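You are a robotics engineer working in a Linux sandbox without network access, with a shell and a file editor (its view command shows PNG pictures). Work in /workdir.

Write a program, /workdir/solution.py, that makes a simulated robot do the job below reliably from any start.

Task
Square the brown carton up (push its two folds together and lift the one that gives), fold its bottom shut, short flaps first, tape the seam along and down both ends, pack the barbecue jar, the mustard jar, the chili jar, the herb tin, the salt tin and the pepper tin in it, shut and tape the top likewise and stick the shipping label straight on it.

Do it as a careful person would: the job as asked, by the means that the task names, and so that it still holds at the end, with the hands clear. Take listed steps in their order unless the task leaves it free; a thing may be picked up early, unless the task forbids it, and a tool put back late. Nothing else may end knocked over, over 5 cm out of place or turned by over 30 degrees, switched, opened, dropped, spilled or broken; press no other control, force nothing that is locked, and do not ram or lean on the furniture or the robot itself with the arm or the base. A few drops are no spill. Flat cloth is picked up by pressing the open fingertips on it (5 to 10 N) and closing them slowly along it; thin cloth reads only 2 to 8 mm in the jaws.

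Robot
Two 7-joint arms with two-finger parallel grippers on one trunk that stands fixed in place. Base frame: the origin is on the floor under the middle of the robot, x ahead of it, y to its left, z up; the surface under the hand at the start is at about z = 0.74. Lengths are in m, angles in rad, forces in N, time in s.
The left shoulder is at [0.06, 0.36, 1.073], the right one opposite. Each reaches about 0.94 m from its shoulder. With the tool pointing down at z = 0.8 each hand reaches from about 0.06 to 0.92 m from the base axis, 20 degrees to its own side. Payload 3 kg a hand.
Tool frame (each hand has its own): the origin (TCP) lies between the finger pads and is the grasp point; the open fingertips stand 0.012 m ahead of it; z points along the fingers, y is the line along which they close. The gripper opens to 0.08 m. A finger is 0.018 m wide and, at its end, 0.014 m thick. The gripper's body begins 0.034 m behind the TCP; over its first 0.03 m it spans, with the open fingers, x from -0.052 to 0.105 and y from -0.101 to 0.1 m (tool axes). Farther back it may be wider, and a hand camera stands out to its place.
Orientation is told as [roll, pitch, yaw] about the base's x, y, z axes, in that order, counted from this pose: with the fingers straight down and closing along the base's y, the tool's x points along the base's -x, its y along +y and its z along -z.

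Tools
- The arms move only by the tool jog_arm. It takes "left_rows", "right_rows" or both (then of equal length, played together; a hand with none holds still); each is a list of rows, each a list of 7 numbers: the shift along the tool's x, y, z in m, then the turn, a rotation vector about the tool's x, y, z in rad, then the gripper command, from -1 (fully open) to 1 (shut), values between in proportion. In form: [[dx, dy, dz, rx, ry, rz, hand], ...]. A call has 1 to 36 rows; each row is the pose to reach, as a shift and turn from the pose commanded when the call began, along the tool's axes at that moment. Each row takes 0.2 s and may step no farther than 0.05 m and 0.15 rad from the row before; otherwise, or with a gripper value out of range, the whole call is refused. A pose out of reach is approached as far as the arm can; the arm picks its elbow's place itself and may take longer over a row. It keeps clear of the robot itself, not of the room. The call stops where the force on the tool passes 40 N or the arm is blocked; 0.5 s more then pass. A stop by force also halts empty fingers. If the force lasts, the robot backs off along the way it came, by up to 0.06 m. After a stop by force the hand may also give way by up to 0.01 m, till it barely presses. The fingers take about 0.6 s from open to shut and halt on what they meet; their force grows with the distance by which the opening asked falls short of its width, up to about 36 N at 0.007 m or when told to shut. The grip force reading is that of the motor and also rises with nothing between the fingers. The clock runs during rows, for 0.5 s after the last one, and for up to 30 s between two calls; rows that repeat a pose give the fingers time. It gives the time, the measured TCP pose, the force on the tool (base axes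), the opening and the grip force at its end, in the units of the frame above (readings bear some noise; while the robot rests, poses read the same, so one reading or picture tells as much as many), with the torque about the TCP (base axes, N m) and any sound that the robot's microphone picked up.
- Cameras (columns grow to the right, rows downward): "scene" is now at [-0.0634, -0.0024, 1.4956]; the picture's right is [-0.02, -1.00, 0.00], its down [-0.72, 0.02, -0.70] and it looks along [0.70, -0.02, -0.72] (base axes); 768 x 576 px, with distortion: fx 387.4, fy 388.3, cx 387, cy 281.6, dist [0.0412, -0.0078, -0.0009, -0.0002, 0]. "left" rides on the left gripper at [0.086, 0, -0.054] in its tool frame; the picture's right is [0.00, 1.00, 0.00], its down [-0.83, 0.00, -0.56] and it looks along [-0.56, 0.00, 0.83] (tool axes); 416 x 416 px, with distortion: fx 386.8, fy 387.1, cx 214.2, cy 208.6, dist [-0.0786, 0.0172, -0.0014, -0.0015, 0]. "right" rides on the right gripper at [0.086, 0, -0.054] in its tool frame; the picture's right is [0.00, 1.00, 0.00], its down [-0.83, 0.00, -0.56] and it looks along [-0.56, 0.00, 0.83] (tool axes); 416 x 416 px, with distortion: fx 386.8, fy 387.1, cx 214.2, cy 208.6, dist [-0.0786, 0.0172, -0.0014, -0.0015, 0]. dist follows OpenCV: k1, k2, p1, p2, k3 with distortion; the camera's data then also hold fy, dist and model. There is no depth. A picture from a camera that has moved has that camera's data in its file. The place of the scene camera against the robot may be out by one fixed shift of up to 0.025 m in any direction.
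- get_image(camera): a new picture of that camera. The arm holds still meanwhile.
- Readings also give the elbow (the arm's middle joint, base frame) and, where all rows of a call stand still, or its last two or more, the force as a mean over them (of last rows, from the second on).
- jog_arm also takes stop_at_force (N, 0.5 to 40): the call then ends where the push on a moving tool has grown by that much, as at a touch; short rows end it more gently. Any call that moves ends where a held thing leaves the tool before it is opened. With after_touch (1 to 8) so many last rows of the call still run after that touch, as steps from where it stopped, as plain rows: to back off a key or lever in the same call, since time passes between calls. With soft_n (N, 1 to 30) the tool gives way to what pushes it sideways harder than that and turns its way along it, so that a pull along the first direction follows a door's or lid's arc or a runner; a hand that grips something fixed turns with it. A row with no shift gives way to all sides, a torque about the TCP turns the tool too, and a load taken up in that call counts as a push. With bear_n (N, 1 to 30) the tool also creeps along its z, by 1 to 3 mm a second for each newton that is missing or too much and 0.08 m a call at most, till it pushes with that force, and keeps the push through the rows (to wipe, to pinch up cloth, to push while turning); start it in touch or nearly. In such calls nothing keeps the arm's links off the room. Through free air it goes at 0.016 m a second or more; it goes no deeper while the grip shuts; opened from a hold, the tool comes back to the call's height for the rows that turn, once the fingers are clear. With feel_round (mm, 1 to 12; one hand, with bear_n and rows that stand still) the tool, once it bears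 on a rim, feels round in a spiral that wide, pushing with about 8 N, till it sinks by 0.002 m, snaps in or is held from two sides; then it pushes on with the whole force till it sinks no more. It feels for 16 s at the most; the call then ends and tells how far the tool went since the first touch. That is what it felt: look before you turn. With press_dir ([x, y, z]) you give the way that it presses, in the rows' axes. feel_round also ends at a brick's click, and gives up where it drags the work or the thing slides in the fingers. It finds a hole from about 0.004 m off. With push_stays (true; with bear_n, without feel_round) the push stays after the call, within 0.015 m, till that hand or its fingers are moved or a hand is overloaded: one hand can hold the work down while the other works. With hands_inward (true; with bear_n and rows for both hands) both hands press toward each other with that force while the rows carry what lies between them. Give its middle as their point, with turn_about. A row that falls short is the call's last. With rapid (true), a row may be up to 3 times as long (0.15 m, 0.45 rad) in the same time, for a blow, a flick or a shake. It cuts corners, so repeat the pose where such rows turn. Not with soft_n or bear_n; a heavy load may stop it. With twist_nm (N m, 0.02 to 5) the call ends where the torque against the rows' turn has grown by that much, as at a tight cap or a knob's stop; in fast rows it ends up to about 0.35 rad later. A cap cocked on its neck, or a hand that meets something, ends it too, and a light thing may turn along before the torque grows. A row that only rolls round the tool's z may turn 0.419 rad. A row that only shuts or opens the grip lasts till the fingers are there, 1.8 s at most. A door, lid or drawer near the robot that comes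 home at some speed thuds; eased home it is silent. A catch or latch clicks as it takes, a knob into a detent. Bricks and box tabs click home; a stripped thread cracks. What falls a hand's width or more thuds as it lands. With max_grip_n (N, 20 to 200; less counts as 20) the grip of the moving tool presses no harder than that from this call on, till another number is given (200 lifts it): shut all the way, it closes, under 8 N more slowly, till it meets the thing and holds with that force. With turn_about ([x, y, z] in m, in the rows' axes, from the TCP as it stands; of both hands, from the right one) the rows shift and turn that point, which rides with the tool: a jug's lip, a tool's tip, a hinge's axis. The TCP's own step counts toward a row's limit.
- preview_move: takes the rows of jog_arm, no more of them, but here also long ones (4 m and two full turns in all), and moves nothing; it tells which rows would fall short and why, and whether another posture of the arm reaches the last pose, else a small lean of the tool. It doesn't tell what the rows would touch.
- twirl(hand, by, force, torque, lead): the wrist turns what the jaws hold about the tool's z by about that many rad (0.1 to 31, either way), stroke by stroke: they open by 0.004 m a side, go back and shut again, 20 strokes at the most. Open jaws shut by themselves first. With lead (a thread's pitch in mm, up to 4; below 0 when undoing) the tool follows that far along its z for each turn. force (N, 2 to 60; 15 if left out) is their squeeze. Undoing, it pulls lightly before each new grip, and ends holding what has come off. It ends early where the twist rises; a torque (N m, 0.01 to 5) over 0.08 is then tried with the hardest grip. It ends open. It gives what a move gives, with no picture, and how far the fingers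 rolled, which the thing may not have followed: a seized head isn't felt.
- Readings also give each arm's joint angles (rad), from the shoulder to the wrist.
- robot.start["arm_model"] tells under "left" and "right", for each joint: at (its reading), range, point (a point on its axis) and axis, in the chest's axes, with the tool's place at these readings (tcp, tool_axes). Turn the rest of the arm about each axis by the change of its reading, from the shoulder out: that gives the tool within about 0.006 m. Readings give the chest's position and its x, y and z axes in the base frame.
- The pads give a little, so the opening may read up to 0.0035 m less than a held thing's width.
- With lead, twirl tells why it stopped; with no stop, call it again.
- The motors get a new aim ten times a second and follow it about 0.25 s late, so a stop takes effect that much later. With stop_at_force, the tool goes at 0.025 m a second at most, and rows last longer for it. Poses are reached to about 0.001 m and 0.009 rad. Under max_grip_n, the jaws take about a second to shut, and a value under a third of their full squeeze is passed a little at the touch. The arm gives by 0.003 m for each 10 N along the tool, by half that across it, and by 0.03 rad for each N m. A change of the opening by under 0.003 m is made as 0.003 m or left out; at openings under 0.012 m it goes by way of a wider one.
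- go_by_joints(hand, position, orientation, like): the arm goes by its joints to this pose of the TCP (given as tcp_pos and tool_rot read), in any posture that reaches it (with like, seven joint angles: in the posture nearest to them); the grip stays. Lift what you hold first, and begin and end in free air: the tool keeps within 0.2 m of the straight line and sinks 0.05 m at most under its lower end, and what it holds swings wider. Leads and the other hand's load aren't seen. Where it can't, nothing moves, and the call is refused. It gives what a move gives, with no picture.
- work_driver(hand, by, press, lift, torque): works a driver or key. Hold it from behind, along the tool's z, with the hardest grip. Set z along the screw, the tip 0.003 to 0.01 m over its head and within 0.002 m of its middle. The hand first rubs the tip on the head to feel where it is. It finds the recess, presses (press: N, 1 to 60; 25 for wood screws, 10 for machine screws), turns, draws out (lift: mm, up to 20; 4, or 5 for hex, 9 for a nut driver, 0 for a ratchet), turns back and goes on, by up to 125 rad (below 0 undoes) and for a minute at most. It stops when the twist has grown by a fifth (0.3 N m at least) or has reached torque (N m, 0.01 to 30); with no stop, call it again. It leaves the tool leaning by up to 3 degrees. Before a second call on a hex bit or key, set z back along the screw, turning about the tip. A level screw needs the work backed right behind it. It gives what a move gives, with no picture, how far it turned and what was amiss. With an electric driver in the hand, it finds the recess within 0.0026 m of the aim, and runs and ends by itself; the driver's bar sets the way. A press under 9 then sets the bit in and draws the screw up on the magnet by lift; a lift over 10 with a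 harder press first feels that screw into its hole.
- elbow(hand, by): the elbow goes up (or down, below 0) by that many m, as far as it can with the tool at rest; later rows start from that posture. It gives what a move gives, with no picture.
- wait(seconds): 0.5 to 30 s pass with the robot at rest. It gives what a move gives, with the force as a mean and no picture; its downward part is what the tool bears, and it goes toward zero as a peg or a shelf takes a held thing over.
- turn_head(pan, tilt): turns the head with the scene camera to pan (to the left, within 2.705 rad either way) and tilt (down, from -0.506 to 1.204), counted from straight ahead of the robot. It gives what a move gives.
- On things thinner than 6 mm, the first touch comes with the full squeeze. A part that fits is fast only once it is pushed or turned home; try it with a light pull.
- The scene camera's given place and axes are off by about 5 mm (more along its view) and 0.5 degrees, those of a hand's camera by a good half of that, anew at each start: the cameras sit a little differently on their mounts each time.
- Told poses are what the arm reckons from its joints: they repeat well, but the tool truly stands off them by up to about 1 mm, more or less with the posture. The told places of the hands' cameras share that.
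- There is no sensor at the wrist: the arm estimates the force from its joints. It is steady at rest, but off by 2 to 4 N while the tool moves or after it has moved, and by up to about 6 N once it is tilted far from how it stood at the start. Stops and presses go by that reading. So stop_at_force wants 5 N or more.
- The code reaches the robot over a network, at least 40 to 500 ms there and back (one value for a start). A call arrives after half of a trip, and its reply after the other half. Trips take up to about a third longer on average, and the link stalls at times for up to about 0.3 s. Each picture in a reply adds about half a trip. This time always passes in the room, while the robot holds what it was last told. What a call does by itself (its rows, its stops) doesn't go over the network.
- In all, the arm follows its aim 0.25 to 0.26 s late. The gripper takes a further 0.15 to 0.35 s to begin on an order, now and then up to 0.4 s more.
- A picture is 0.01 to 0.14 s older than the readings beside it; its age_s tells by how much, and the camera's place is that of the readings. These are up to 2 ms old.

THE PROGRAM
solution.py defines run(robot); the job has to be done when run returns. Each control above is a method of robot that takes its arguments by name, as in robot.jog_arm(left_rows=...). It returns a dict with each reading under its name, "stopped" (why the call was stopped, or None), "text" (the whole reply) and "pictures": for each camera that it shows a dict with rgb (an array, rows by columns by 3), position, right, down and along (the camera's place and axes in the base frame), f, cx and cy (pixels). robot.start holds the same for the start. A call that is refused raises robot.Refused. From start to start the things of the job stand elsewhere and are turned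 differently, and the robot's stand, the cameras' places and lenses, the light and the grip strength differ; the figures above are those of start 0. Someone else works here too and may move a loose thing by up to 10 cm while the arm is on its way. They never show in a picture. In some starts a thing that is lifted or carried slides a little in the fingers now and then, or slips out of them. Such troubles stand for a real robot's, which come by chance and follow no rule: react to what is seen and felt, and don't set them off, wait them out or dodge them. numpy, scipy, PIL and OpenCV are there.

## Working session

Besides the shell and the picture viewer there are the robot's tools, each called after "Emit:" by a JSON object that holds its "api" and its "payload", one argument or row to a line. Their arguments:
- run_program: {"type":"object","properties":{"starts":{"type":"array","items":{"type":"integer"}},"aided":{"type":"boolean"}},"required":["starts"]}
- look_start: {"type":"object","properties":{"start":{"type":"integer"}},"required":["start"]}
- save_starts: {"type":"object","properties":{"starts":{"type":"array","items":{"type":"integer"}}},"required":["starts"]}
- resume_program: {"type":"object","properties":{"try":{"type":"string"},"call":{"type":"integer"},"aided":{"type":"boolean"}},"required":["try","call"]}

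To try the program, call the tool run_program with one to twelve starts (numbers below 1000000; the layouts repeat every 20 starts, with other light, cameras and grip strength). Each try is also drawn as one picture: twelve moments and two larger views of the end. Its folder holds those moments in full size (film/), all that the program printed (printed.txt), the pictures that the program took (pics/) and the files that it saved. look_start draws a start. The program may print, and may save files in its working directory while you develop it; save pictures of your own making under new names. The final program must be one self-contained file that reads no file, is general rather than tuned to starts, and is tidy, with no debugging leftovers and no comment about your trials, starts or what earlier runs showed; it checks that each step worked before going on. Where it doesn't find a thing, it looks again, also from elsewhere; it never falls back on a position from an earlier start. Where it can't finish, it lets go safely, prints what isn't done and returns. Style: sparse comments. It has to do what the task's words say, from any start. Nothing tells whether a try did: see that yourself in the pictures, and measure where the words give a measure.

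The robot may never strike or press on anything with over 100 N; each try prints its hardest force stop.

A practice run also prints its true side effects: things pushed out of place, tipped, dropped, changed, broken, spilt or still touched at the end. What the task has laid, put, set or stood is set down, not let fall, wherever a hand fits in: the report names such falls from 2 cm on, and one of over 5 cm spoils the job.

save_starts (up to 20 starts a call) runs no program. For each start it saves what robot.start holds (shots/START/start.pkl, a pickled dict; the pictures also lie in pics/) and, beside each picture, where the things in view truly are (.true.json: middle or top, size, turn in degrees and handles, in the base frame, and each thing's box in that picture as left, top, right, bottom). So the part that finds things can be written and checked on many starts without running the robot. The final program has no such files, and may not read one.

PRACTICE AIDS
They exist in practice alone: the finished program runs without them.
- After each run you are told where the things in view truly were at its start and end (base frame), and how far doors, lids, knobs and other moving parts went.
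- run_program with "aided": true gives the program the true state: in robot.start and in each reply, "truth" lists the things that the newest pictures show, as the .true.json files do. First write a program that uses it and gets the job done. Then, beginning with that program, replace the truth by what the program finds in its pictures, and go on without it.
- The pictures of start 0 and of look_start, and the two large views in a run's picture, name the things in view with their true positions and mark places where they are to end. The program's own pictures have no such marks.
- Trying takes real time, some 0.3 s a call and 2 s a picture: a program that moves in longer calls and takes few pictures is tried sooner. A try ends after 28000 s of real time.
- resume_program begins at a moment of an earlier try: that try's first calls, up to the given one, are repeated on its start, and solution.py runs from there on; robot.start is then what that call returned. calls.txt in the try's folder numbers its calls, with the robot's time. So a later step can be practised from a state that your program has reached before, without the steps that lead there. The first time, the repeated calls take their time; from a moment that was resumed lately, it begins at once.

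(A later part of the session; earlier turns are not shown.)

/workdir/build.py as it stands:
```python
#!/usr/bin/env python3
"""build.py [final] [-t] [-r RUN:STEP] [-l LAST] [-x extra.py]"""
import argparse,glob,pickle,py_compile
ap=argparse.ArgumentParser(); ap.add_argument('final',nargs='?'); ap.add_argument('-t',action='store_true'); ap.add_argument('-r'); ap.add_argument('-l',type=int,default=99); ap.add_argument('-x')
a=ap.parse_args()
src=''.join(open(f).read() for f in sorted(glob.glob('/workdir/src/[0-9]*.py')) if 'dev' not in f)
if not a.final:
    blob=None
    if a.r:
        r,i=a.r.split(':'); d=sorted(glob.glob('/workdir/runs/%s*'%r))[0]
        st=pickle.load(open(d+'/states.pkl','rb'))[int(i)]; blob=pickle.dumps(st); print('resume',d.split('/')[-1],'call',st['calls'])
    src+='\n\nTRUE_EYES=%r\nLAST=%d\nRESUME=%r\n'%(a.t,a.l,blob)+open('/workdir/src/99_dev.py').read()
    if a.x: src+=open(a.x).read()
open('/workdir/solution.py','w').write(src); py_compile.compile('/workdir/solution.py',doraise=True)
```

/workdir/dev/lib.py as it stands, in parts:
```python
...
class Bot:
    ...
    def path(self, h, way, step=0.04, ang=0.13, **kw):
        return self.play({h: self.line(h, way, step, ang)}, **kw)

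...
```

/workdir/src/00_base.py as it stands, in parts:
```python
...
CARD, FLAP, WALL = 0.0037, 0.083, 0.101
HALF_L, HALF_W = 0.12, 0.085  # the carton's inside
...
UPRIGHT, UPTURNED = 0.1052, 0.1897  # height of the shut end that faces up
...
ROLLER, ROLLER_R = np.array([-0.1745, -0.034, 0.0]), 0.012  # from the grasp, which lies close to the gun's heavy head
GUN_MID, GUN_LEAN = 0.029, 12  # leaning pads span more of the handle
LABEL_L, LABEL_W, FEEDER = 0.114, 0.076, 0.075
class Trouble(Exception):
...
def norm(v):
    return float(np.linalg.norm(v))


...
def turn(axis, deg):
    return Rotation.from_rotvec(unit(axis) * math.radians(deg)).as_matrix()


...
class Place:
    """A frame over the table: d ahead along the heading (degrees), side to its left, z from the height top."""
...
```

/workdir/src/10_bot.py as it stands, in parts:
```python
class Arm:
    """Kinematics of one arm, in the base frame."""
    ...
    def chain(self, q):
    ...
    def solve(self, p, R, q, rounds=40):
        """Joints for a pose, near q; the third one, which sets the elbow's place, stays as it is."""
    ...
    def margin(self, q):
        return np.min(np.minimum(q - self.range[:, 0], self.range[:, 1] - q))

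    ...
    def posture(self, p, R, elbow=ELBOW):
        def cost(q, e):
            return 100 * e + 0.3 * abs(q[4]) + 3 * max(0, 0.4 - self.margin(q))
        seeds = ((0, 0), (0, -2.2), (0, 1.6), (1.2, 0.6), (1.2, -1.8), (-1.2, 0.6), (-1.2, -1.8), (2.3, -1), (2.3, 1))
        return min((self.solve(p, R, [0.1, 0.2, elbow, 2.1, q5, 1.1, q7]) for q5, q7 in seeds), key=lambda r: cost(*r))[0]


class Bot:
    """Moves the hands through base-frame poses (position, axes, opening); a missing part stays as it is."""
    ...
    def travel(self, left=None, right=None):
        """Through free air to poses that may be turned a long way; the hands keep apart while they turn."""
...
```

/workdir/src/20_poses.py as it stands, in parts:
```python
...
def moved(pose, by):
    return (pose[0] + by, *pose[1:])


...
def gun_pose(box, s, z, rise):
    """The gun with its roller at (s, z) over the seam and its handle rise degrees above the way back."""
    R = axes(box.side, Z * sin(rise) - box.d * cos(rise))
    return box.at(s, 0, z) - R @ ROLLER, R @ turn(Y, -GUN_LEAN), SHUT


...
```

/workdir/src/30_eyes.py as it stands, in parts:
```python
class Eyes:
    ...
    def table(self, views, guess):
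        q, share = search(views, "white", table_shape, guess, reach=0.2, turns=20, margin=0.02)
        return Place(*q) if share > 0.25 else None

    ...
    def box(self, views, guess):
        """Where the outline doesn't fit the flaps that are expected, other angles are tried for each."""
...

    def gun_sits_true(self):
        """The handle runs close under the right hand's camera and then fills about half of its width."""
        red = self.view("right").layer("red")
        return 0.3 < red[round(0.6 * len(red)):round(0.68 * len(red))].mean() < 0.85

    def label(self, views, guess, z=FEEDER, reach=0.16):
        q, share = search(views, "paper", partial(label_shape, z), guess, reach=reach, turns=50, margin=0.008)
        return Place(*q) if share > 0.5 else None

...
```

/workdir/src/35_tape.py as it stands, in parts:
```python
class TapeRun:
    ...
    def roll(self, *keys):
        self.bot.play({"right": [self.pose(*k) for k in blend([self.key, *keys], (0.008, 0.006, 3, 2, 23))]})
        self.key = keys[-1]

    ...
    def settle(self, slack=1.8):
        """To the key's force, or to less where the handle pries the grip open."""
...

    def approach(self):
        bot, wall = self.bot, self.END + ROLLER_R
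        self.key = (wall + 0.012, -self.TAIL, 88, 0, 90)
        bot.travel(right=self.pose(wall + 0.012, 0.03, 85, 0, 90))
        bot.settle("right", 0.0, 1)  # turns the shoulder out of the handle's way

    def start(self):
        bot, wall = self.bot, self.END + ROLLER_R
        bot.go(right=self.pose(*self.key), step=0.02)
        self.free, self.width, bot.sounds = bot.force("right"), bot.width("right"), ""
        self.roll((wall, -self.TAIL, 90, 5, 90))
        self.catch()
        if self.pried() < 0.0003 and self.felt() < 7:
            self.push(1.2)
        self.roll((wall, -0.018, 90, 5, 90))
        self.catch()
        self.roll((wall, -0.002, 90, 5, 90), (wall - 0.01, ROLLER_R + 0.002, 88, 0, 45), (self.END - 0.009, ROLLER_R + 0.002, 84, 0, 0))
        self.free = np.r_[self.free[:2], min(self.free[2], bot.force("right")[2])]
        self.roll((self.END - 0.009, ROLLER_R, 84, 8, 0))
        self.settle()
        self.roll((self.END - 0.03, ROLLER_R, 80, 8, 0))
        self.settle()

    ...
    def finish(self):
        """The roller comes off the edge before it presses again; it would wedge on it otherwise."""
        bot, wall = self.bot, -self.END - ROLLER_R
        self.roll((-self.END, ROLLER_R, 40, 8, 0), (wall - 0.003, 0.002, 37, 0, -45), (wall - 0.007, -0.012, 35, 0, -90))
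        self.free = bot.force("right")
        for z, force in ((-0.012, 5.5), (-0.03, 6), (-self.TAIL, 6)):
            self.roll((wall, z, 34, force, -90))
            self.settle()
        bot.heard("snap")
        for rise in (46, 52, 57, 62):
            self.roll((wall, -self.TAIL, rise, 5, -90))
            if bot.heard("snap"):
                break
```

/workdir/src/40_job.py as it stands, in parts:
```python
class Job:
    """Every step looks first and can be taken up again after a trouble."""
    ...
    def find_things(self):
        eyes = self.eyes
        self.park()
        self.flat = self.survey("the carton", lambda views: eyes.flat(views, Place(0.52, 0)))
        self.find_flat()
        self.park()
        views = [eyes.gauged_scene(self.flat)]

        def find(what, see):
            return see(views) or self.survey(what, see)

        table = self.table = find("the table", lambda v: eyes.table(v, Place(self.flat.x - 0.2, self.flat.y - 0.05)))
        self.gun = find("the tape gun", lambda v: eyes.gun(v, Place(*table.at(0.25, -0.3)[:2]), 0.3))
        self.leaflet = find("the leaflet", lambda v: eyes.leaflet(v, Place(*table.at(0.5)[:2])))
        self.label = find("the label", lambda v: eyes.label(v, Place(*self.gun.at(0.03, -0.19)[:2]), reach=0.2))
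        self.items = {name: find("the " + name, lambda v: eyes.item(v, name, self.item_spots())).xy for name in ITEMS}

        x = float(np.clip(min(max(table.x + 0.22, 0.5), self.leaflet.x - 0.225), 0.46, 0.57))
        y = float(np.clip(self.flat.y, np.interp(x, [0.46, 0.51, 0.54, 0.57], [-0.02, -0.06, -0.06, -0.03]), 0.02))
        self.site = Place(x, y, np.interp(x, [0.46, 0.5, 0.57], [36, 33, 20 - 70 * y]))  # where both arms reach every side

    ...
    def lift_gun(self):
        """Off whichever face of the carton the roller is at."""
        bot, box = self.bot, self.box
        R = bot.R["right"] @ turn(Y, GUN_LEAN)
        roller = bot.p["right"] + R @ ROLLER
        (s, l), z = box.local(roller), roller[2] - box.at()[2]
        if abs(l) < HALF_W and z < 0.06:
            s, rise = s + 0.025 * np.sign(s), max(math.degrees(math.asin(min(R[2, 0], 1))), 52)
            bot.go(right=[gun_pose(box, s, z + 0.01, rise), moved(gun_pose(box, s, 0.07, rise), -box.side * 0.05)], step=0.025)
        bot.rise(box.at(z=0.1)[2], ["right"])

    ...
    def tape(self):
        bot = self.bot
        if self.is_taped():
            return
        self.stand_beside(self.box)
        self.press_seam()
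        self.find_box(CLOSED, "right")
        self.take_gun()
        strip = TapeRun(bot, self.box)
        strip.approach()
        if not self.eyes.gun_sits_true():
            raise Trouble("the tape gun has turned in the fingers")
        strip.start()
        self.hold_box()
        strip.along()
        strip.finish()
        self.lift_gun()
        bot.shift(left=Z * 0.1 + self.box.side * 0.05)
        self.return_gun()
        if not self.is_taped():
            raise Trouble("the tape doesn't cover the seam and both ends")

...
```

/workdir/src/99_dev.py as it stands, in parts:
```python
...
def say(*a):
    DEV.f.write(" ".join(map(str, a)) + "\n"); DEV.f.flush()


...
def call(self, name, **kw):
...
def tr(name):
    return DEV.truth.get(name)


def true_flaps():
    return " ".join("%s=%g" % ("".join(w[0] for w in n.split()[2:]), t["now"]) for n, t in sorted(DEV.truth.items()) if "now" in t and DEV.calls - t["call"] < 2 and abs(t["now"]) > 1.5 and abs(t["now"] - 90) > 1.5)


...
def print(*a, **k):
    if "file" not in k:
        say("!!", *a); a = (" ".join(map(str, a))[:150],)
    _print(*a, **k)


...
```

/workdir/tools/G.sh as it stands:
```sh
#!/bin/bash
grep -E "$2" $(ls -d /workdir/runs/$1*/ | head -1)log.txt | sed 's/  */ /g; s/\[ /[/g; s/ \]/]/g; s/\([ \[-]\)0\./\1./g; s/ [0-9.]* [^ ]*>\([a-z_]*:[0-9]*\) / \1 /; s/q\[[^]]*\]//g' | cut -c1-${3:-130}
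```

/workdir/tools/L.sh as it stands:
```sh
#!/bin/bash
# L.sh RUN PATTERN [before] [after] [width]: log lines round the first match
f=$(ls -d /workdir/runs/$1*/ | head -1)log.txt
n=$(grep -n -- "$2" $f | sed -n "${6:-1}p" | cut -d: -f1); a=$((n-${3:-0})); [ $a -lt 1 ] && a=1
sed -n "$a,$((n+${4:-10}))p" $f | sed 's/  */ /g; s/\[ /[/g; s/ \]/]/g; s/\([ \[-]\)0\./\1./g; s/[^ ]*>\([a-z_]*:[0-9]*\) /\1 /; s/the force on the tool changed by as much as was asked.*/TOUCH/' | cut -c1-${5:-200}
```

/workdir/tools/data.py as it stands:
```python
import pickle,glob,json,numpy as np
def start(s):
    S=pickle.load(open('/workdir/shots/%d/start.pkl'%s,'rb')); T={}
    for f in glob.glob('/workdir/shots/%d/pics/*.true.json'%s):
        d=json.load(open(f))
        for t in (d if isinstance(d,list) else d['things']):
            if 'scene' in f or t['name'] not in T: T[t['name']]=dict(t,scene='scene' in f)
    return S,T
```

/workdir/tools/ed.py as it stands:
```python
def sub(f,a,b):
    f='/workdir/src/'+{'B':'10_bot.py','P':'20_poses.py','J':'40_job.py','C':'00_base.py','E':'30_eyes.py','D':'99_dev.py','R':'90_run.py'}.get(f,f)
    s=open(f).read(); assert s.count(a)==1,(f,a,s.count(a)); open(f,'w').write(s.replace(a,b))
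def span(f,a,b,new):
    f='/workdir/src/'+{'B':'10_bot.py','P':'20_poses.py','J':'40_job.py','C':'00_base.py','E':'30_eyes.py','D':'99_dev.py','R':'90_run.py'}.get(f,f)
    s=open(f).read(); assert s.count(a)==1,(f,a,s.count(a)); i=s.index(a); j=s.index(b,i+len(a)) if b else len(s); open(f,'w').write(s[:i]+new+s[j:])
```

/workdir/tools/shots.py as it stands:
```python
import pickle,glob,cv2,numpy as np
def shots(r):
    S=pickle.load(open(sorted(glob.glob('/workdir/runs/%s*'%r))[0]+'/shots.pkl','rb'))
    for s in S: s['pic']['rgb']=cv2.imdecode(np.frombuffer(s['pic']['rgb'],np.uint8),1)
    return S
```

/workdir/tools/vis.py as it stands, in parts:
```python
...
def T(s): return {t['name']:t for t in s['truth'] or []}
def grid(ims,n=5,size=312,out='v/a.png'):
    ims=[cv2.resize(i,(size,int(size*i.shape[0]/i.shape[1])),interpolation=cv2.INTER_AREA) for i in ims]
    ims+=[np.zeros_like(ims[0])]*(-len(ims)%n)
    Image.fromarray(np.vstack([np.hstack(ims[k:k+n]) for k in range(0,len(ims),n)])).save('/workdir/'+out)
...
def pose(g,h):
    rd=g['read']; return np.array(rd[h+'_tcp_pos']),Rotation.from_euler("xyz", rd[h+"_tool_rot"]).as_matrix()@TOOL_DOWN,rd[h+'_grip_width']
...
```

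```bash
cd /workdir; tools/G.sh 066_start13 "see taped" | awk '{printf "%s ",$3}'; echo; grep -E "heard" runs/066_start13/log.txt | grep -o "rip\|snap" | tr '\n' ' '; echo; tools/L.sh 066_start17 "tape the top: a move fell short (out" 16 4 300 | cut -c1-250;  tools/L.sh 066_start2 "has turned" 5 5 330
```

```text
1.00 1.00 1.00 .00 1.00 1.00 1.00 .00 1.00 1.00 1.00 .00 
rip rip rip rip rip rip rip rip rip rip snap rip rip rip rip rip rip rip rip rip rip rip snap 
 678 1176.4 hold_box:1425 | l [.424 .114 .859] F[-4 2 20] w0.0745 q[.7 .1 -.1 2.6 1.8 .4 -2.4]
 679 1178.6 tape:1451 | r [.464 .056 1.022] F[2 1 4] w0.0221 q[.4 .2 .1 2.3 1.7 1.2 .1] >> heard: rip
 680 1181.2 tape:1451 | r [.376 .028 1.007] F[2 2 6] w0.0221 q[.4 -. .1 2.6 1.8 1.2 -.2] >> heard: rip, rip
 681 1182.0 tape:1451 | r [.376 .028 1.008] F[2 1 3] w0.0221 q[.4 -. .1 2.6 1.8 1.2 -.2]
 682 1184.5 tape:1451 | r [.3 .003 1.001] F[2 2 4] w0.0221 q[.4 -.2 .2 2.8 1.9 1.2 -.3] >> heard: rip, rip
 683 1186.7 tape:1451 | r [.24 -.015 .997] F[2 1 4] w0.0221 q[.5 -.4 .2 3. 2. 1.2 -.4] >> heard: rip
 684 1189.6 tape:1452 | r [.191 -.031 .964] F[2 1 -3] w0.0218 q[1.9 -.9 -1.3 3. 2. .6 -1.] >> heard: rip
 685 1190.9 tape:1452 | r [.201 -.028 .962] F[-3 -1 -2] w0.0230 q[1.9 -.8 -1.3 3. 2. .6 -1.] >> heard: rip
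 686 1192.1 tape:1452 | r [.203 -.028 .944] F[-3 0 -2] w0.0232 q[2. -.8 -1.4 3. 2. .6 -1.1] >> heard: rip
 687 1193.4 tape:1452 | r [.203 -.028 .928] F[-1 0 -2] w0.0232 q[2.1 -.7 -1.6 3. 2. .7 -1.1] >> heard: rip, snap, rip
 688 1194.2 tape:1452 | r [.204 -.027 .928] F[-3 -1 -2] w0.0235 q[2.1 -.7 -1.6 3. 2. .7 -1.1]
 689 1195.7 tape:1452 | r [.233 -.018 .951] F[-2 -1 -4] w0.0235 q[2. -.8 -1.4 2.9 1.9 .5 -.7] >> heard: snap
 690 1198.6 lift_gun:1379 | r [.24 -.068 1.073] F[1 2 -3] w0.0221 q[1.9 -1.6 -1.2 2.8 2.4 -.3 -1.2]
 691 1199.8 tape:1454 | l [.409 .161 .952] F[0 1 -2] w0.0748 q[.6 -.3 -.1 2.8 1.2 .4 -1.8]
 692 1201.6 return_gun:1386 | r [.241 -.137 1.073] F[1 2 -3] w0.0221 q[1.7 -1.7 -1.2 2.8 2.6 -.6 -1.4]
 693 1203.1 return_gun:1386 | r [.268 -.153 1.061] F[1 0 -2] w0.0221 q[1.4 -1.4 -1. 2.9 2.6 -.3 -1.5] >> right hand out of reach, approached as far as the arm can: row 4 (row 4: the arm would meet the robot's body; short by .011 m and .14 rad)
!! tape the top: a move fell short (out of reach)
 694 1204.4 let_go:907 | l [.41 .16 .953] F[0 1 -1] w0.0798 q[.6 -.3 -.1 2.8 1.2 .4 -1.8]
 695 1205.6 let_go:908 | l [.405 .177 1.007] F[-1 1 -1] w0.0798 q[.5 -.5 -.1 2.9 .9 .5 -1.6]
 696 1206.5 let_go:909 | l [.405 .178 1.04] F[0 2 -1] w0.0798 q[.4 -.6 -. 2.8 .8 .6 -1.5]
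 697 1207.3 return_gun:1386 | r [.269 -.153 1.061] F[0 1 -2] w0.0221 q[1.4 -1.4 -1. 2.9 2.6 -.3 -1.5] >> right hand out of reach, approached as far as the arm can: row 1 (row 1: the arm would meet the robot's body; short by .013 m and .14 rad)
 209 395.2 take_gun:1369 | r [.503 -.284 1.06] F[1 2 -6] w0.0220 q[.1 -.4 .1 2.6 . .8 -.]
 210 396.0 tape:1446 | r [.503 -.309 1.06] F[-1 2 -8] w0.0220 q[.1 -.4 . 2.6 . .8 -.1]
 211 399.6 tape:1446 | r [.705 -.308 1.138] F[2 2 -5] w0.0220 q[-.2 .7 -. 1.1 1.2 2.1 1.]
 212 402.2 tape:1446 | r [.704 .085 1.134] F[0 1 -9] w0.0220 q[.3 .8 .2 1. 1.3 1.5 1.2]
 213 403.2 tape:1446 | r [.704 .085 1.137] F[0 -1 -7] w0.0220 q[.3 .8 -. 1. 1.4 1.5 1.2]
!! tape the bottom: the tape gun has turned in the fingers
 215 404.8 let_go:907 | l [.491 -.009 .941] F[0 -3 15] w0.0457 q[.4 .2 .3 2.1 -.1 .8 1.2]
 216 405.9 let_go:908 | l [.489 -.007 .995] F[2 -2 0] w0.0470 q[.4 .1 .3 2.1 -.1 .9 1.2]
 217 406.8 let_go:909 | l [.489 -.008 1.033] F[2 0 -1] w0.0470 q[.4 .1 .3 2.1 -. 1. 1.1]
 218 408.7 lift_gun:1379 | r [.747 .046 1.175] F[4 0 -8] w0.0220 q[.2 1.2 .1 .4 1.3 1.7 1.5]
 219 409.7 return_gun:1386 | r [.749 -.021 1.176] F[3 0 -8] w0.0220 q[.2 1.3 . .1 1.4 1.8 1.6] >> right hand out of reach, approached as far as the arm can: row 2 (row 2: joint 4 at its end (1 is at the shoulder); short by .011 m and .0 rad)
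```

```bash
cd /workdir && tools/L.sh 066_start9 "stick the label on: a" 12 1 230 | cut -c1-200; tools/L.sh 066_start17 "aren't folded" 14 14 200 | grep "see\|!!"; cat > /tmp/t4.py <<'E'
import sys; sys.path.insert(0,'/workdir/tools')
from vis import *
ims=[np.asarray(s['pic']['rgb']) for s in shots('066_start13') if s.get('what')=='tails'][:4]
S=[s for s in shots('066_start2') if s['cam']=='right' and 0.018<s['read']['right_grip_width']<0.03]
ims+=[np.asarray(s['pic']['rgb']) for s in S[:2]]
grid(ims,6,260)
E
python3 /tmp/t4.py
```

```text
 623 1141.7 lay_label:1496 | r [.494 -.227 .991] F[-2 -1 -1] w0.0122 q[.5 -.3 -.1 2.8 1. .1 .5]
 624 1143.2 lay_label:1497 | r [.494 -.367 .992] F[0 -3 -1] w0.0122 q[.3 -.4 -.3 2.8 .9 .3 .2]
 625 1145.9 lay_label:1497 | r [.35 -.45 1.101] F[-1 -1 0] w0.0122 q[-.1 -.8 -.2 2.7 -.1 1.3 -.2]
 626 1147.5 lay_label:1497 | r [.35 -.45 1.1] F[0 -1 -1] w0.0122 q[-.5 -.8 .2 2.7 .2 1.3 -.5]
 627 1148.6 lay_label:1497 | r [.35 -.45 1.1] F[-1 0 0] w0.0122 q[-.5 -.8 .2 2.7 .2 1.3 -.4]
 628 1149.6 lay_label:1498 | l [.554 -.067 .868] F[0 2 -2] w0.0000 q[-.1 .9 .9 1.7 -.5 1. -1.6]
 629 1151.3 press_label:1511 | l [.551 -.069 .943] F[-1 1 -1] w0.0248 q[-.1 .7 .9 1.8 -.6 1. -1.5] | r [.35 -.45 1.1] F[0 -1 0] w0.0122 q[-.5 -.8 .2 2.7 .2 1.3 -.4]
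 630 1152.8 press_label:1511 | l [.551 -.069 .948] F[-1 0 -2] w0.0248 q[.2 .5 .6 1.8 -.3 1. -1.6]
 631 1154.3 press_label:1511 | l [.551 -.069 .948] F[0 0 -2] w0.0248 q[.5 .5 .2 1.8 -.1 .9 -1.8]
 632 1155.2 press_label:1511 | l [.551 -.069 .949] F[0 0 -2] w0.0248 q[.5 .4 .2 1.8 -.1 .9 -1.8] | r [.35 -.45 1.1] F[0 -1 -2] w0.0122 q[-.5 -.8 .2 2.7 .2 1.3 -.4]
 633 1156.4 press_label:1512 | l [.551 -.07 .879] F[0 1 -1] w0.0248 q[.5 .6 .2 1.8 -.2 .8 -1.7]
 634 1159.5 press_label:1513 | l [.539 -.079 .857] F[-2 1 -1] w0.0248 q[.5 .6 .2 1.8 -.2 .7 -1.7] >> stopped in row 12 (left hand): the force on the tool passed its limit at 40 N (the readings are fro
!! stick the label on: a move fell short (stopped in row 12 (left hand): the force on the tool passed its limit at 40 N (the readings are from after the stop); the commanded pose is now the measured o
 635 1161.1 let_go:907 | l [.539 -.079 .857] F[-2 1 -2] w0.0450 q[.5 .6 .2 1.8 -.2 .7 -1.7] | r [.35 -.45 1.1] F[-1 0 0] w0.0324 q[-.5 -.8 .2 2.7 .2 1.3 -.4]
 see box [.46 .047 17.351] L0.47 S0.27 .79 err 5 mm .4 deg BAD [-59. 1. 90. 90.] | btf=2.4 bw=92.2 ftf=-60.6 ltf=52.2 lw=87.8 rtf=87.5 rw=87.8
 see box [.46 .046 17.253] S0.86 .86 err 4 mm .3 deg [-60. 2. 90. 90.] | btf=2.4 bw=92.2 ftf=-60.6 ltf=52.2 lw=87.8 rtf=87.5 rw=87.8
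!! fold the top shut: the flaps aren't folded
 see box [.46 .046 17.237] S0.91 .91 err 4 mm .2 deg [-60. 1. 90. 90.] | btf=2.4 bw=92.2 ftf=-60.6 ltf=52.2 lw=87.8 rtf=87.5 rw=87.8
 see box [.459 .045 17.392] S0.88 .88 err 4 mm .4 deg [-64. -61. 90. 90.] | btf=-60.9 bw=92.2 ftf=-64.3 ltf=52.2 lw=87.8 rtf=53.9 rw=87.8
```

View /workdir/v/a.png

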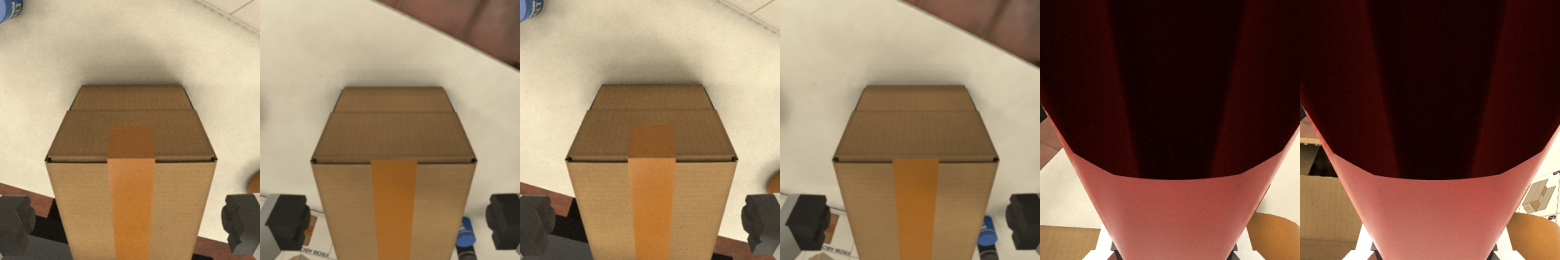

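```bash
cd /workdir && cat > /tmp/t4.py <<'E'
import sys,glob; sys.path.insert(0,'/workdir/tools')
from vis import *
for d in sorted(glob.glob('runs/06[56]_*')):
  r=d.split('/')[1]; lean=15 if r[:3]=='065' else 12; out=''
  for s in [s for s in shots(r) if s['cam']=='right' and 0.018<s['read']['right_grip_width']<0.03 and 'red tape gun' in T(s) and s['step'].startswith('tape')][:3]:
    p,R,w=pose(s,'right'); R=R@turn(Y,lean); t=T(s)['red tape gun']
    c,hd=(R.T@(np.array(a)-p) for a in (t["centre"],t["handles"][0])); v=c-hd
    out+=' | %s dr %.1f pr %.1f g%.0f'%(np.round(hd*1000).astype(int),np.degrees(np.arcsin(v[2]/norm(v))),np.degrees(np.arctan2(v[1],-v[0]))-10.3,s['read']['right_finger_force'])
  print(r,out)
E
python3 /tmp/t4.py | sed 's/  */ /g'; grep -n "tape:145[12]" runs/066_start13/log.txt | head -14 | sed 's/  */ /g; s/q\[[^]]*\]//; s/0\././g' | cut -c1-110
```

```text
065_start10 | [60 0 -1] dr -0.1 pr -0.0 g42 | [60 0 0] dr 0.4 pr -0.0 g42
065_start11 | [58 0 0] dr 0.5 pr 0.8 g36 | [58 1 -1] dr 0.2 pr 0.2 g36
065_start12 | [60 0 -1] dr 0.4 pr 0.1 g41 | [61 0 -1] dr 0.7 pr 0.2 g41
065_start13 | [59 0 1] dr 0.8 pr 0.4 g22 | [59 0 1] dr 0.3 pr 0.2 g22 | [58 0 0] dr 1.3 pr 0.2 g22
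065_start4 | [60 0 -1] dr 0.1 pr 0.5 g34 | [58 0 -1] dr 0.2 pr 0.0 g34
065_start6 | [60 0 0] dr -0.1 pr 0.5 g41 | [60 0 -1] dr -0.0 pr -0.1 g42
065_start8 | [56 0 0] dr -0.3 pr -0.3 g42 | [56 -1 -1] dr 0.3 pr 0.4 g42 | [57 0 0] dr 0.1 pr -0.2 g42
065_start9 
066_start13 | [58 0 -6] dr 6.2 pr 0.0 g22 | [58 0 -5] dr 6.9 pr 0.4 g22 | [58 0 -2] dr 3.1 pr 0.0 g22
066_start15 | [59 -1 0] dr -0.2 pr 0.4 g27 | [61 0 0] dr 0.5 pr 0.2 g27
066_start17 | [59 0 0] dr 0.2 pr -0.3 g26 | [59 0 -3] dr 1.9 pr 0.3 g26 | [57 0 -3] dr 2.5 pr -0.3 g26
066_start18 | [59 0 0] dr -0.2 pr 0.4 g40 | [59 0 -1] dr -0.5 pr 0.4 g39
066_start19 | [56 1 -1] dr -0.2 pr -0.5 g29 | [57 0 1] dr -0.1 pr 0.2 g29
066_start2 | [58 0 -1] dr 0.7 pr 0.3 g34 | [59 0 0] dr 0.2 pr 0.4 g34
066_start8 | [57 1 0] dr -0.2 pr -0.1 g42 | [57 0 0] dr 0.2 pr 0.0 g43
066_start9 | [59 0 -1] dr 0.3 pr 0.1 g30 | [59 0 0] dr 0.5 pr 0.5 g30
271: 258 468.4 attempt:889>tried:881>tape:1451 | r [ .569 -.035 1.108] F[-1 2 5] w.0218 
272: 259 47.8 attempt:889>tried:881>tape:1451 | r [ .487 -.074 1.093] F[ 3 -1 2] w.0218 
273: 260 471.6 attempt:889>tried:881>tape:1451 | r [ .487 -.075 1.092] F[ 2 -2 6] w.0218 
274: 261 474.0 attempt:889>tried:881>tape:1451 | r [ .415 -.108 1.084] F[2 0 3] w.0218 
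275: 262 474.8 attempt:889>tried:881>tape:1451 | r [ .414 -.108 1.084] F[ 1 -1 6] w.0218 
276: 263 477.0 attempt:889>tried:881>tape:1451 | r [ .358 -.135 1.079] F[3 0 4] w.0222 
277: 264 479.4 attempt:889>tried:881>tape:1452 | r [ .312 -.157 1.046] F[ 3 2 -1] w.0218 
278: 265 48.6 attempt:889>tried:881>tape:1452 | r [ .321 -.152 1.043] F[-3 -2 -3] w.0226 
279: 266 481.8 attempt:889>tried:881>tape:1452 | r [ .322 -.151 1.025] F[-1 -1 0] w.0230 
280: 267 483.0 attempt:889>tried:881>tape:1452 | r [ .322 -.151 1.009] F[-2 -2 -1] w.0230 
281: 268 484.4 attempt:889>tried:881>tape:1452 | r [ .348 -.139 1.033] F[-6 -2 -2] w.0230 
282: 269 485.6 attempt:889>tried:881>tape:1452 | r [ .365 -.132 1.042] F[-1 2 -1] w.0226 
283: 270 486.7 attempt:889>tried:881>tape:1452 | r [ .378 -.126 1.049] F[ 0 0 -2] w.0226 
284: 271 487.7 attempt:889>tried:881>tape:1452 | r [ .391 -.119 1.054] F[1 0 1] w.0226 
```

```bash
cd /workdir && grep "tape:14[45][0-9] | r" runs/066_start13/log.txt | tail -52 | grep -E "1452|1449" | sed 's/  */ /g; s/q\[[^]]*\]//; s/\([ \[-]\)0\./\1./g; s/ [0-9.]* attempt[^ ]*>tape//' | cut -c1-110 | tail -42; for s in 8 9 15 18 19; do echo -n "$s: "; grep "tape:1452" runs/066_start$s/log.txt | sed 's/.*F\[\([^]]*\)\] w0.0\([0-9]*\).*\] */\1 w\2 /; s/>> heard://; s/  */ /g' | head -6 | tr '\n' '|'; echo; done
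```

```text
8: -2 0 1 w218 |-9 -5 1 w221 rip|-7 -3 0 w221 |-6 -3 1 w221 rip|-8 -2 0 w221 rip|-5 -2 0 w221 |
9: -4 -2 -3 w220 |-9 -2 -2 w223 rip|-8 -3 -2 w223 rip|-7 -3 -3 w223 rip|-7 -4 -3 w227 |-8 -4 -3 w230 |
15:  0 0 -4 w218 |-6 -2 -4 w221 rip|-3 -2 -3 w221 rip|-4 -3 -4 w224 |-3 -3 -3 w224 rip|-5 -4 -3 w224 snap|
18: -3 4 -3 w218 |-8 -1 -2 w223 rip|-8 -2 -2 w223 rip|-9 0 -2 w223 rip|-8 0 -2 w223 snap|-4 3 -4 w218 |
19: -3 -3 -7 w218 rip|-8 -2 -7 w236 rip|-6 -2 -5 w236 rip|-6 -2 -5 w238 |-6 -3 -7 w238 snap|-2 -1 -6 w218 rip|
```

```bash
cd /workdir && grep -E "tape:14[45][0-9] +\| r|!!" runs/066_start13/log.txt | sed 's/  */ /g; s/q\[[^]]*\]//; s/\([ \[-]\)0\./\1./g; s/ [0-9.]* attempt[^ ]*>tape//; s/>> heard://' | cut -c1-90 | awk '/!!/{n++} n>=2' | grep -E "1451|1452|!!" | head -40
```

```text
!! tape the bottom: the tape doesn't cover the seam and both ends
 333:1451 | r [ .573 -.02 1.108] F[2 1 5] w0.0218 
 334:1451 | r [ .572 -.02 1.108] F[2 0 6] w0.0218 
 335:1451 | r [ .487 -.057 1.092] F[ 6 -1 6] w0.0222 
 336:1451 | r [ .415 -.09 1.085] F[3 0 5] w0.0222 
 337:1451 | r [ .357 -.116 1.081] F[ 3 -2 3] w0.0222 
 338:1451 | r [ .357 -.116 1.08 ] F[ 3 -2 3] w0.0222 
 339:1452 | r [ .311 -.136 1.047] F[ 3 0 -2] w0.0218 
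 340:1452 | r [ .321 -.131 1.044] F[-2 -2 -1] w0.0226 
 341:1452 | r [ .322 -.131 1.026] F[ 0 -1 -1] w0.0226 
 342:1452 | r [ .324 -.131 1.026] F[-1 -1 -1] w0.0230 
 343:1452 | r [ .325 -.13 1.026] F[-1 -4 -1] w0.0230 
 344:1452 | r [ .325 -.13 1.011] F[-2 0 -1] w0.0234 
 345:1452 | r [ .352 -.118 1.033] F[-2 -1 -4] w0.0234 
 346:1452 | r [ .367 -.111 1.043] F[-1 0 -3] w0.0234 
 347:1452 | r [ .379 -.106 1.05 ] F[-6 -5 2] w0.0238 
 348:1452 | r [ .393 -.099 1.057] F[-7 -5 8] w0.0246 
!! tape the bottom: the tape doesn't cover the seam and both ends
 408:1451 | r [ .573 -.011 1.108] F[0 1 6] w0.0218 
 409:1451 | r [ .487 -.048 1.092] F[2 1 5] w0.0222   rip, rip
 410:1451 | r [ .413 -.08 1.085] F[3 1 4] w0.0222   rip, rip
 411:1451 | r [ .355 -.106 1.08 ] F[ 2 -1 7] w0.0222   rip, rip
 412:1451 | r [ .355 -.106 1.081] F[ 2 -1 5] w0.0222 
 413:1452 | r [ .309 -.127 1.048] F[ 3 -1 1] w0.0218 
 414:1452 | r [ .319 -.122 1.044] F[-3 -2 -2] w0.0226 
 415:1452 | r [ .32 -.122 1.028] F[ 1 -2 -1] w0.0230 
 416:1452 | r [ .323 -.119 1.028] F[-2 -3 -2] w0.0234 
 417:1452 | r [ .323 -.12 1.012] F[-2 -1 -1] w0.0234 
 418:1452 | r [ .349 -.108 1.035] F[-1 -2 0] w0.0234   snap
!! tape the bottom: the tape doesn't cover the seam and both ends
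 491:1451 | r [ .57 -.009 1.107] F[ 3 -2 6] w0.0218 
 492:1451 | r [ .485 -.045 1.092] F[4 0 6] w0.0218   rip, rip
 493:1451 | r [ .412 -.078 1.085] F[1 0 4] w0.0222   rip, rip
 494:1451 | r [ .354 -.103 1.08 ] F[3 0 3] w0.0222   rip, rip
 495:1452 | r [ .308 -.123 1.046] F[3 3 0] w0.0218 
 496:1452 | r [ .318 -.119 1.044] F[-1 -3 0] w0.0230 
 497:1452 | r [ .319 -.118 1.026] F[-2 -4 -2] w0.0230 
 498:1452 | r [ .319 -.119 1.01 ] F[-1 -1 -2] w0.0230 
 499:1452 | r [ .345 -.107 1.034] F[-1 -2 -4] w0.0230   snap
!! tape the bottom: the tape doesn't cover the seam and both ends
```

```bash
cd /workdir && sed -i 's/^GUN_MID, GUN_LEAN = 0.029, 12/GUN_MID, GUN_LEAN = 0.029, 15/' src/00_base.py && cat > /tmp/t9.py <<'E'
import sys; sys.path.insert(0,'/workdir/tools')
from vis import *
st=start(0)[0]; a=Arm(st,'right'); W=HALF_L+CARD+ROLLER_R
def segd(p,A,B):
    t=np.clip((p-A)@(B-A)/((B-A)@(B-A)),0,1); return norm(p-A-t*(B-A))
for x,y,h in ((.46,-.02,36),(.5,.02,33),(.57,-.03,22)):
  b=Place(x,y,h,UPTURNED)
  for rise in (25,10,0):
    out=[]
    p,R,_=gun_pose(b,-W-.005,-.012,rise); end=p+(R@turn(Y,15))[:,0]*.117
    for el in (0,-.4,-.8,-1.2,-1.6):
        q=a.posture(*gun_pose(b,0,0,45)[:2],el)
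        for f in np.linspace(0,1,6): q,e=a.solve(*gun_pose(b,(-W-.005)*f,-.012*f,45+(rise-45)*f)[:2],q)
        pts=a.chain(q)[2]; qq=q.copy(); qq[3]=1.5
        out.append('q4 %.2f e%d m%.1f h%d'%(q[3],e*1000,a.margin(qq),1000*segd(end,pts[1],pts[3])))
    print(x,y,rise,' | '.join(out))
  print('  elbow',pts[3].round(2),q.round(1))
E
python3 /tmp/t9.py
```

```text
0.46 -0.02 25 q4 3.01 e17 m1.2 h138 | q4 3.01 e28 m1.2 h138 | q4 3.01 e45 m1.0 h138 | q4 3.01 e75 m0.7 h138 | q4 3.01 e78 m0.0 h78
0.46 -0.02 10 q4 3.01 e30 m1.4 h130 | q4 3.01 e37 m1.4 h130 | q4 3.01 e49 m1.3 h130 | q4 3.01 e72 m1.0 h130 | q4 2.92 e0 m0.2 h94
0.46 -0.02 0 q4 3.01 e16 m1.4 h157 | q4 3.01 e18 m1.4 h157 | q4 3.01 e22 m1.4 h157 | q4 3.01 e31 m1.4 h157 | q4 2.98 e0 m0.8 h157
  elbow [ 0.14 -0.16  1.32] [ 1.6  0.7 -1.6  3.   1.2  2.3 -1.7]
0.5 0.02 25 q4 2.99 e0 m1.3 h201 | q4 3.00 e0 m1.3 h201 | q4 3.01 e5 m1.1 h201 | q4 3.01 e36 m0.8 h201 | q4 3.01 e34 m0.1 h131
0.5 0.02 10 q4 3.01 e8 m1.4 h187 | q4 3.01 e12 m1.4 h187 | q4 3.01 e18 m1.4 h187 | q4 3.01 e35 m1.1 h187 | q4 3.01 e13 m0.2 h133
0.5 0.02 0 q4 3.00 e0 m1.4 h204 | q4 3.00 e0 m1.4 h204 | q4 3.00 e0 m1.4 h204 | q4 3.01 e2 m1.4 h204 | q4 2.98 e0 m0.8 h203
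  elbow [ 0.1  -0.15  1.32] [ 1.8  0.7 -1.6  3.   1.5  2.3 -1.5]
0.57 -0.03 25 q4 2.97 e0 m1.3 h235 | q4 2.98 e0 m1.3 h235 | q4 2.99 e0 m1.1 h235 | q4 3.01 e17 m0.7 h235 | q4 3.01 e35 m0.2 h170
0.57 -0.03 10 q4 3.01 e4 m1.4 h220 | q4 3.01 e6 m1.4 h220 | q4 3.01 e9 m1.4 h220 | q4 3.01 e20 m1.1 h220 | q4 3.01 e30 m0.4 h175
0.57 -0.03 0 q4 2.99 e0 m1.4 h234 | q4 3.00 e0 m1.4 h234 | q4 3.00 e0 m1.4 h234 | q4 3.00 e0 m1.4 h234 | q4 3.00 e0 m0.9 h231
  elbow [ 0.1  -0.14  1.31] [ 1.8  0.7 -1.6  3.   1.8  2.3 -1.3]
```

```bash
cd /workdir && tools/L.sh 066_start17 "=== 16" 0 48 260 | sed 's/q\[[^]]*\]//g; s/w0\.0[0-9]*//g' | cut -c1-150 | grep -v "stand_over" | tail -34
```

```text
=== 16 fold the top shut (after call 471)
 see box [.508 -.007 30.464] S0.92 .92 err 5 mm -.5 deg BAD [-60. -59. -64. -66.] | btf=-59.3 bw=92.3 ftf=-60.3 ltf=-66.5 rtf=-65.8 rw=87.7
 477 790.8 fold_short:1289 | l [.426 .144 1.061] F[-2 0 -1]   | r [.593 -.156 1.061] F[0 1 -1]  
 478 793.9 fold_short:1289 | l [.699 .144 .91] F[-2 2 0]   | r [.317 -.158 .907] F[0 0 0]  
 479 794.9 fold_short:1289 | l [.698 .104 .91] F[-1 1 -1]   | r [.316 -.12 .907] F[0 0 0]  
 480 796.2 fold_short:1290 | l [.699 .104 .861] F[-1 2 1]   | r [.316 -.12 .858] F[-1 0 0]  
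 481 802.8 fold_short:1291 | l [.568 .026 .845] F[-5 -2 3]   | r [.448 -.041 .846] F[1 0 4]  
 482 823.5 fold_short:1292 | l [.568 .026 .845] F[-4 -1 3]   | r [.448 -.041 .846] F[2 1 4]  
 483 826.3 fold_short:1293 | l [.581 .035 .898] F[-1 1 0]   | r [.435 -.05 .899] F[0 0 -1]  
 see box [.51 -.007 30.473] S0.86 .86 err 4 mm -.5 deg [-60. -59. 65. 67.] | btf=-59.3 bw=92.3 ftf=-60.3 ltf=52.2 rtf=54 rw=87.7
 490 834.2 fold_long:1304 | l [.424 .143 1.061] F[-2 0 0]   | r [.592 -.157 1.061] F[0 1 -1]  
 491 836.5 fold_long:1304 | l [.485 .081 .947] F[0 1 1]   | r [.607 -.218 .939] F[0 1 0]  
 492 837.6 fold_long:1304 | l [.486 .033 .947] F[0 3 0]   | r [.607 -.171 .938] F[0 0 -1]  
 493 838.8 fold_long:1305 | l [.486 .033 .907] F[0 2 1]   | r [.607 -.172 .868] F[0 0 1]  
 494 840.6 fold_long:1306 | l [.489 .034 .849] F[4 6 6]  
 495 847.1 fold_long:1307 | r [.531 -.045 .861] F[5 -11 5]  
 496 849.4 fold_long:1308 | l [.414 .158 .867] F[0 4 4]  
 497 855.8 fold_long:1309 | l [.492 .025 .864] F[-1 5 14]  
 498 881.5 fold_long:1310 | l [.491 .025 .863] F[0 4 13]   | r [.529 -.041 .86] F[3 -4 3]  
 499 885.5 fold_long:1311 | l [.469 .061 .907] F[1 1 -1]   | r [.55 -.077 .906] F[0 0 0]  
 see box [.46 .047 17.351] L0.47 S0.27 .79 err 5 mm .4 deg BAD [-59. 1. 90. 90.] | btf=2.4 bw=92.2 ftf=-60.6 ltf=52.2 lw=87.8 rtf=87.5 rw=87.8
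 see box [.46 .046 17.253] S0.86 .86 err 4 mm .3 deg [-60. 2. 90. 90.] | btf=2.4 bw=92.2 ftf=-60.6 ltf=52.2 lw=87.8 rtf=87.5 rw=87.8
!! fold the top shut: the flaps aren't folded
 512 898.5 let_go:907 | l [.411 .204 1.062] F[0 2 0]   | r [.509 -.111 1.061] F[0 0 0]  
 513 899.9 let_go:908 | l [.41 .204 1.121] F[-1 1 -1]   | r [.509 -.111 1.121] F[0 0 -2]  
 see box [.46 .046 17.237] S0.91 .91 err 4 mm .2 deg [-60. 1. 90. 90.] | btf=2.4 bw=92.2 ftf=-60.6 ltf=52.2 lw=87.8 rtf=87.5 rw=87.8
 518 904.2 flare:1278 | l [.44 .197 .967] F[0 1 0]   | r [.48 -.105 .967] F[1 0 1]  
 519 905.6 flare:1278 | l [.44 .107 .967] F[0 2 -1]   | r [.478 -.016 .967] F[1 0 0]  
 520 912.7 flare:1279 | l [.417 .183 .837] F[0 7 4]   | r [.503 -.092 .837] F[2 -6 3]  
 521 914.1 flare:1280 | l [.425 .158 .957] F[-1 1 -1]   | r [.494 -.067 .957] F[1 0 -1]  
```

```bash
cd /workdir && for r in 066_start17 066_start8 066_start9 066_start15 066_start18 066_start19 065_start4 065_start10 065_start11 065_start13; do echo -n "${r:4}: "; grep -E "fold_long:(130[679]|1310|131[23])" runs/$r/log.txt | grep -v "| l.*| r" | sed 's/.*| \([lr]\) .*F\[\([^]]*\)\].*/\1\2/; s/  */ /g' | tr '\n' ',' ; echo; done | cut -c1-150;  for r in 066_start17 066_start15 065_start4; do grep -A7 "fold_long:13[01][0-9].*| l.*| r" runs/$r/log.txt | grep "see box" | cut -c1-70;  grep -B9 "fold_long:1304" runs/$r/log.txt | grep "see box" | cut -c1-70; done
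```

```text
start17: l0 1 5,r 3 -4 6,l-1 6 6,l4 6 6,r 5 -11 5,l-1 5 14,l3 5 5,r 0 -4 7,l-1 6 6,
start8: l 1 -1 6,r-1 -5 8,l-4 2 6,l2 0 6,r 1 -6 9,l-4 -1 5,
start9: l-2 0 4,r 0 -5 6,l-4 3 7,l1 3 4,r-1 -4 4,l-5 2 6,
start15: l-2 1 5,r 2 -4 5,l-1 4 5,l5 3 5,r 0 -4 5,l-2 5 6,
start18: l-1 -1 3,r 0 -2 6,l-1 1 5,l4 1 4,r 0 -2 5,l-4 1 4,
start19: l0 2 7,r 1 -3 6,l-1 5 8,l5 2 5,r 0 -4 4,l-1 6 6,
start4: r 2 -5 4,l0 0 1,r 1 -4 6,l-1 -1 2,
start10: r 0 -5 5,l 0 -1 2,r 0 -2 3,l-1 1 2,
start11: l1 0 0,r 2 -5 7,l 1 -1 0,r 1 -5 6,l 1 -1 1,
start13: l-1 -2 -1,r 1 -3 8,l0 1 2,l0 1 0,r 1 -4 6,l0 1 0,
   see box  [ 0.512 -0.002 30.572] S0.82 0.82 err 1 mm -0.4 deg  [44. 
   see box  [ 0.46   0.047 17.351] L0.47 S0.27 0.79 err 5 mm 0.4 deg B
   see box  [ 0.447  0.044 19.345] S0.89 0.89 err 5 mm 0.3 deg BAD [43
   see box  [ 0.508 -0.006 31.641] S0.90 0.90 err 0 mm -0.4 deg  [-60.
   see box  [ 0.51  -0.007 30.473] S0.86 0.86 err 4 mm -0.5 deg  [-60.
   see box  [ 0.46   0.046 17.237] S0.91 0.91 err 4 mm 0.2 deg  [-60. 
   see box  [ 0.459  0.045 17.392] S0.88 0.88 err 4 mm 0.4 deg  [-64. 
   see box  [ 0.502  0.023 32.798] S0.79 0.79 err 2 mm -1.2 deg  [45. 
   see box  [ 0.496  0.015 32.712] S0.85 0.85 err 2 mm -0.3 deg  [45. 
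   see box  [ 0.504  0.022 33.116] S0.85 0.85 err 2 mm 0.1 deg  [-61. 
   see box  [ 0.508  0.02  31.325] S0.88 0.88 err 3 mm -0.7 deg  [-62.
   see box  [ 0.568 -0.026 21.437] S0.91 0.91 err 1 mm 0.4 deg  [43. 4
   see box  [ 0.552 -0.033 22.727] S0.96 0.96 err 0 mm 0.7 deg  [42. 4
```

```bash
cd /workdir && cat > /tmp/e.py <<'E'
import sys; sys.path.insert(0,'/workdir/tools')
from ed import *
span('E','    def gun_sits_true(self):','    def label(','')
sub('J','''        strip.approach()
        if not self.eyes.gun_sits_true():
            raise Trouble("the tape gun has turned in the fingers")
''','')
span('35_tape.py','    def approach(self):','        bot.go(right=self.pose(*self.key), step=0.02)','''    def start(self):
        bot, wall = self.bot, self.END + ROLLER_R
        self.key = (wall + 0.012, -self.TAIL, 88, 0, 90)
        bot.travel(right=self.pose(wall + 0.012, 0.03, 85, 0, 90))
        bot.settle("right", 0.0, 1)  # turns the shoulder out of the handle's way
''')
sub('35_tape.py','''(-self.END, ROLLER_R, 40, 8, 0), (wall - 0.003, 0.002, 37, 0, -45), (wall - 0.007, -0.012, 35, 0, -90))''','''(-self.END, ROLLER_R, 38, 8, 0), (wall - 0.003, 0.002, 30, 0, -45), (wall - 0.006, -0.012, 25, 0, -90))''')
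sub('35_tape.py','''((-0.012, 5.5), (-0.03, 6), (-self.TAIL, 6)):
            self.roll((wall, z, 34, force, -90))''','''((-0.012, 6), (-0.03, 6.5), (-self.TAIL, 6.5)):
            self.roll((wall, z, 23, force, -90))''')
sub('J','''            s, rise = s + 0.025 * np.sign(s), max(math.degrees(math.asin(min(R[2, 0], 1))), 52)
            bot.go(right=[gun_pose(box, s, z + 0.01, rise), moved(gun_pose(box, s, 0.07, rise), -box.side * 0.05)], step=0.025)
''','''            rise = max(math.degrees(math.asin(min(R[2, 0], 1))), 52)
            s, z = (s, z + 0.015) if z > 0 else (0.15 if s > 0 else -0.16, z)
            bot.go(right=[gun_pose(box, s, z, rise), moved(gun_pose(box, s, 0.06, rise), -box.side * 0.05)], step=0.025)
''')
sub('J','max(table.x + 0.22, 0.5)','max(table.x + 0.16, 0.52)')
sub('J','[36, 33, 20 - 70 * y]','[37.5, 35, 23 - 50 * y]')
E
python3 /tmp/e.py; cat > dev/fold_watch.py <<'E'

def peek(bot,tag):
    bot.call("get_image",camera="scene"); t=tr("brown carton inside"); f=true_flaps()
    bot.call("get_image",camera="left"); say("   PEEK",tag,t and (t["top"],t["yaw"]),f,'|',true_flaps())
_go=Bot.go
def go(self,left=None,right=None,**kw):
    names=[f.name for f in traceback.extract_stack()]
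    if names[-2]=="fold_long" and kw.get("step")==0.015 and right is not None:
        peek(self,"held")
        for k in range(0,len(right),5):
            _go(self,right=right[k:k+5],**kw); peek(self,k)
        return
    return _go(self,left,right,**kw)
Bot.go=go
def attempt(self,name,step):
    step(); return True
Job.attempt=attempt
E
./build.py -r 066_start17:16 -l 16 -x dev/fold_watch.py
```

```text
resume 066_start17 call 471
```

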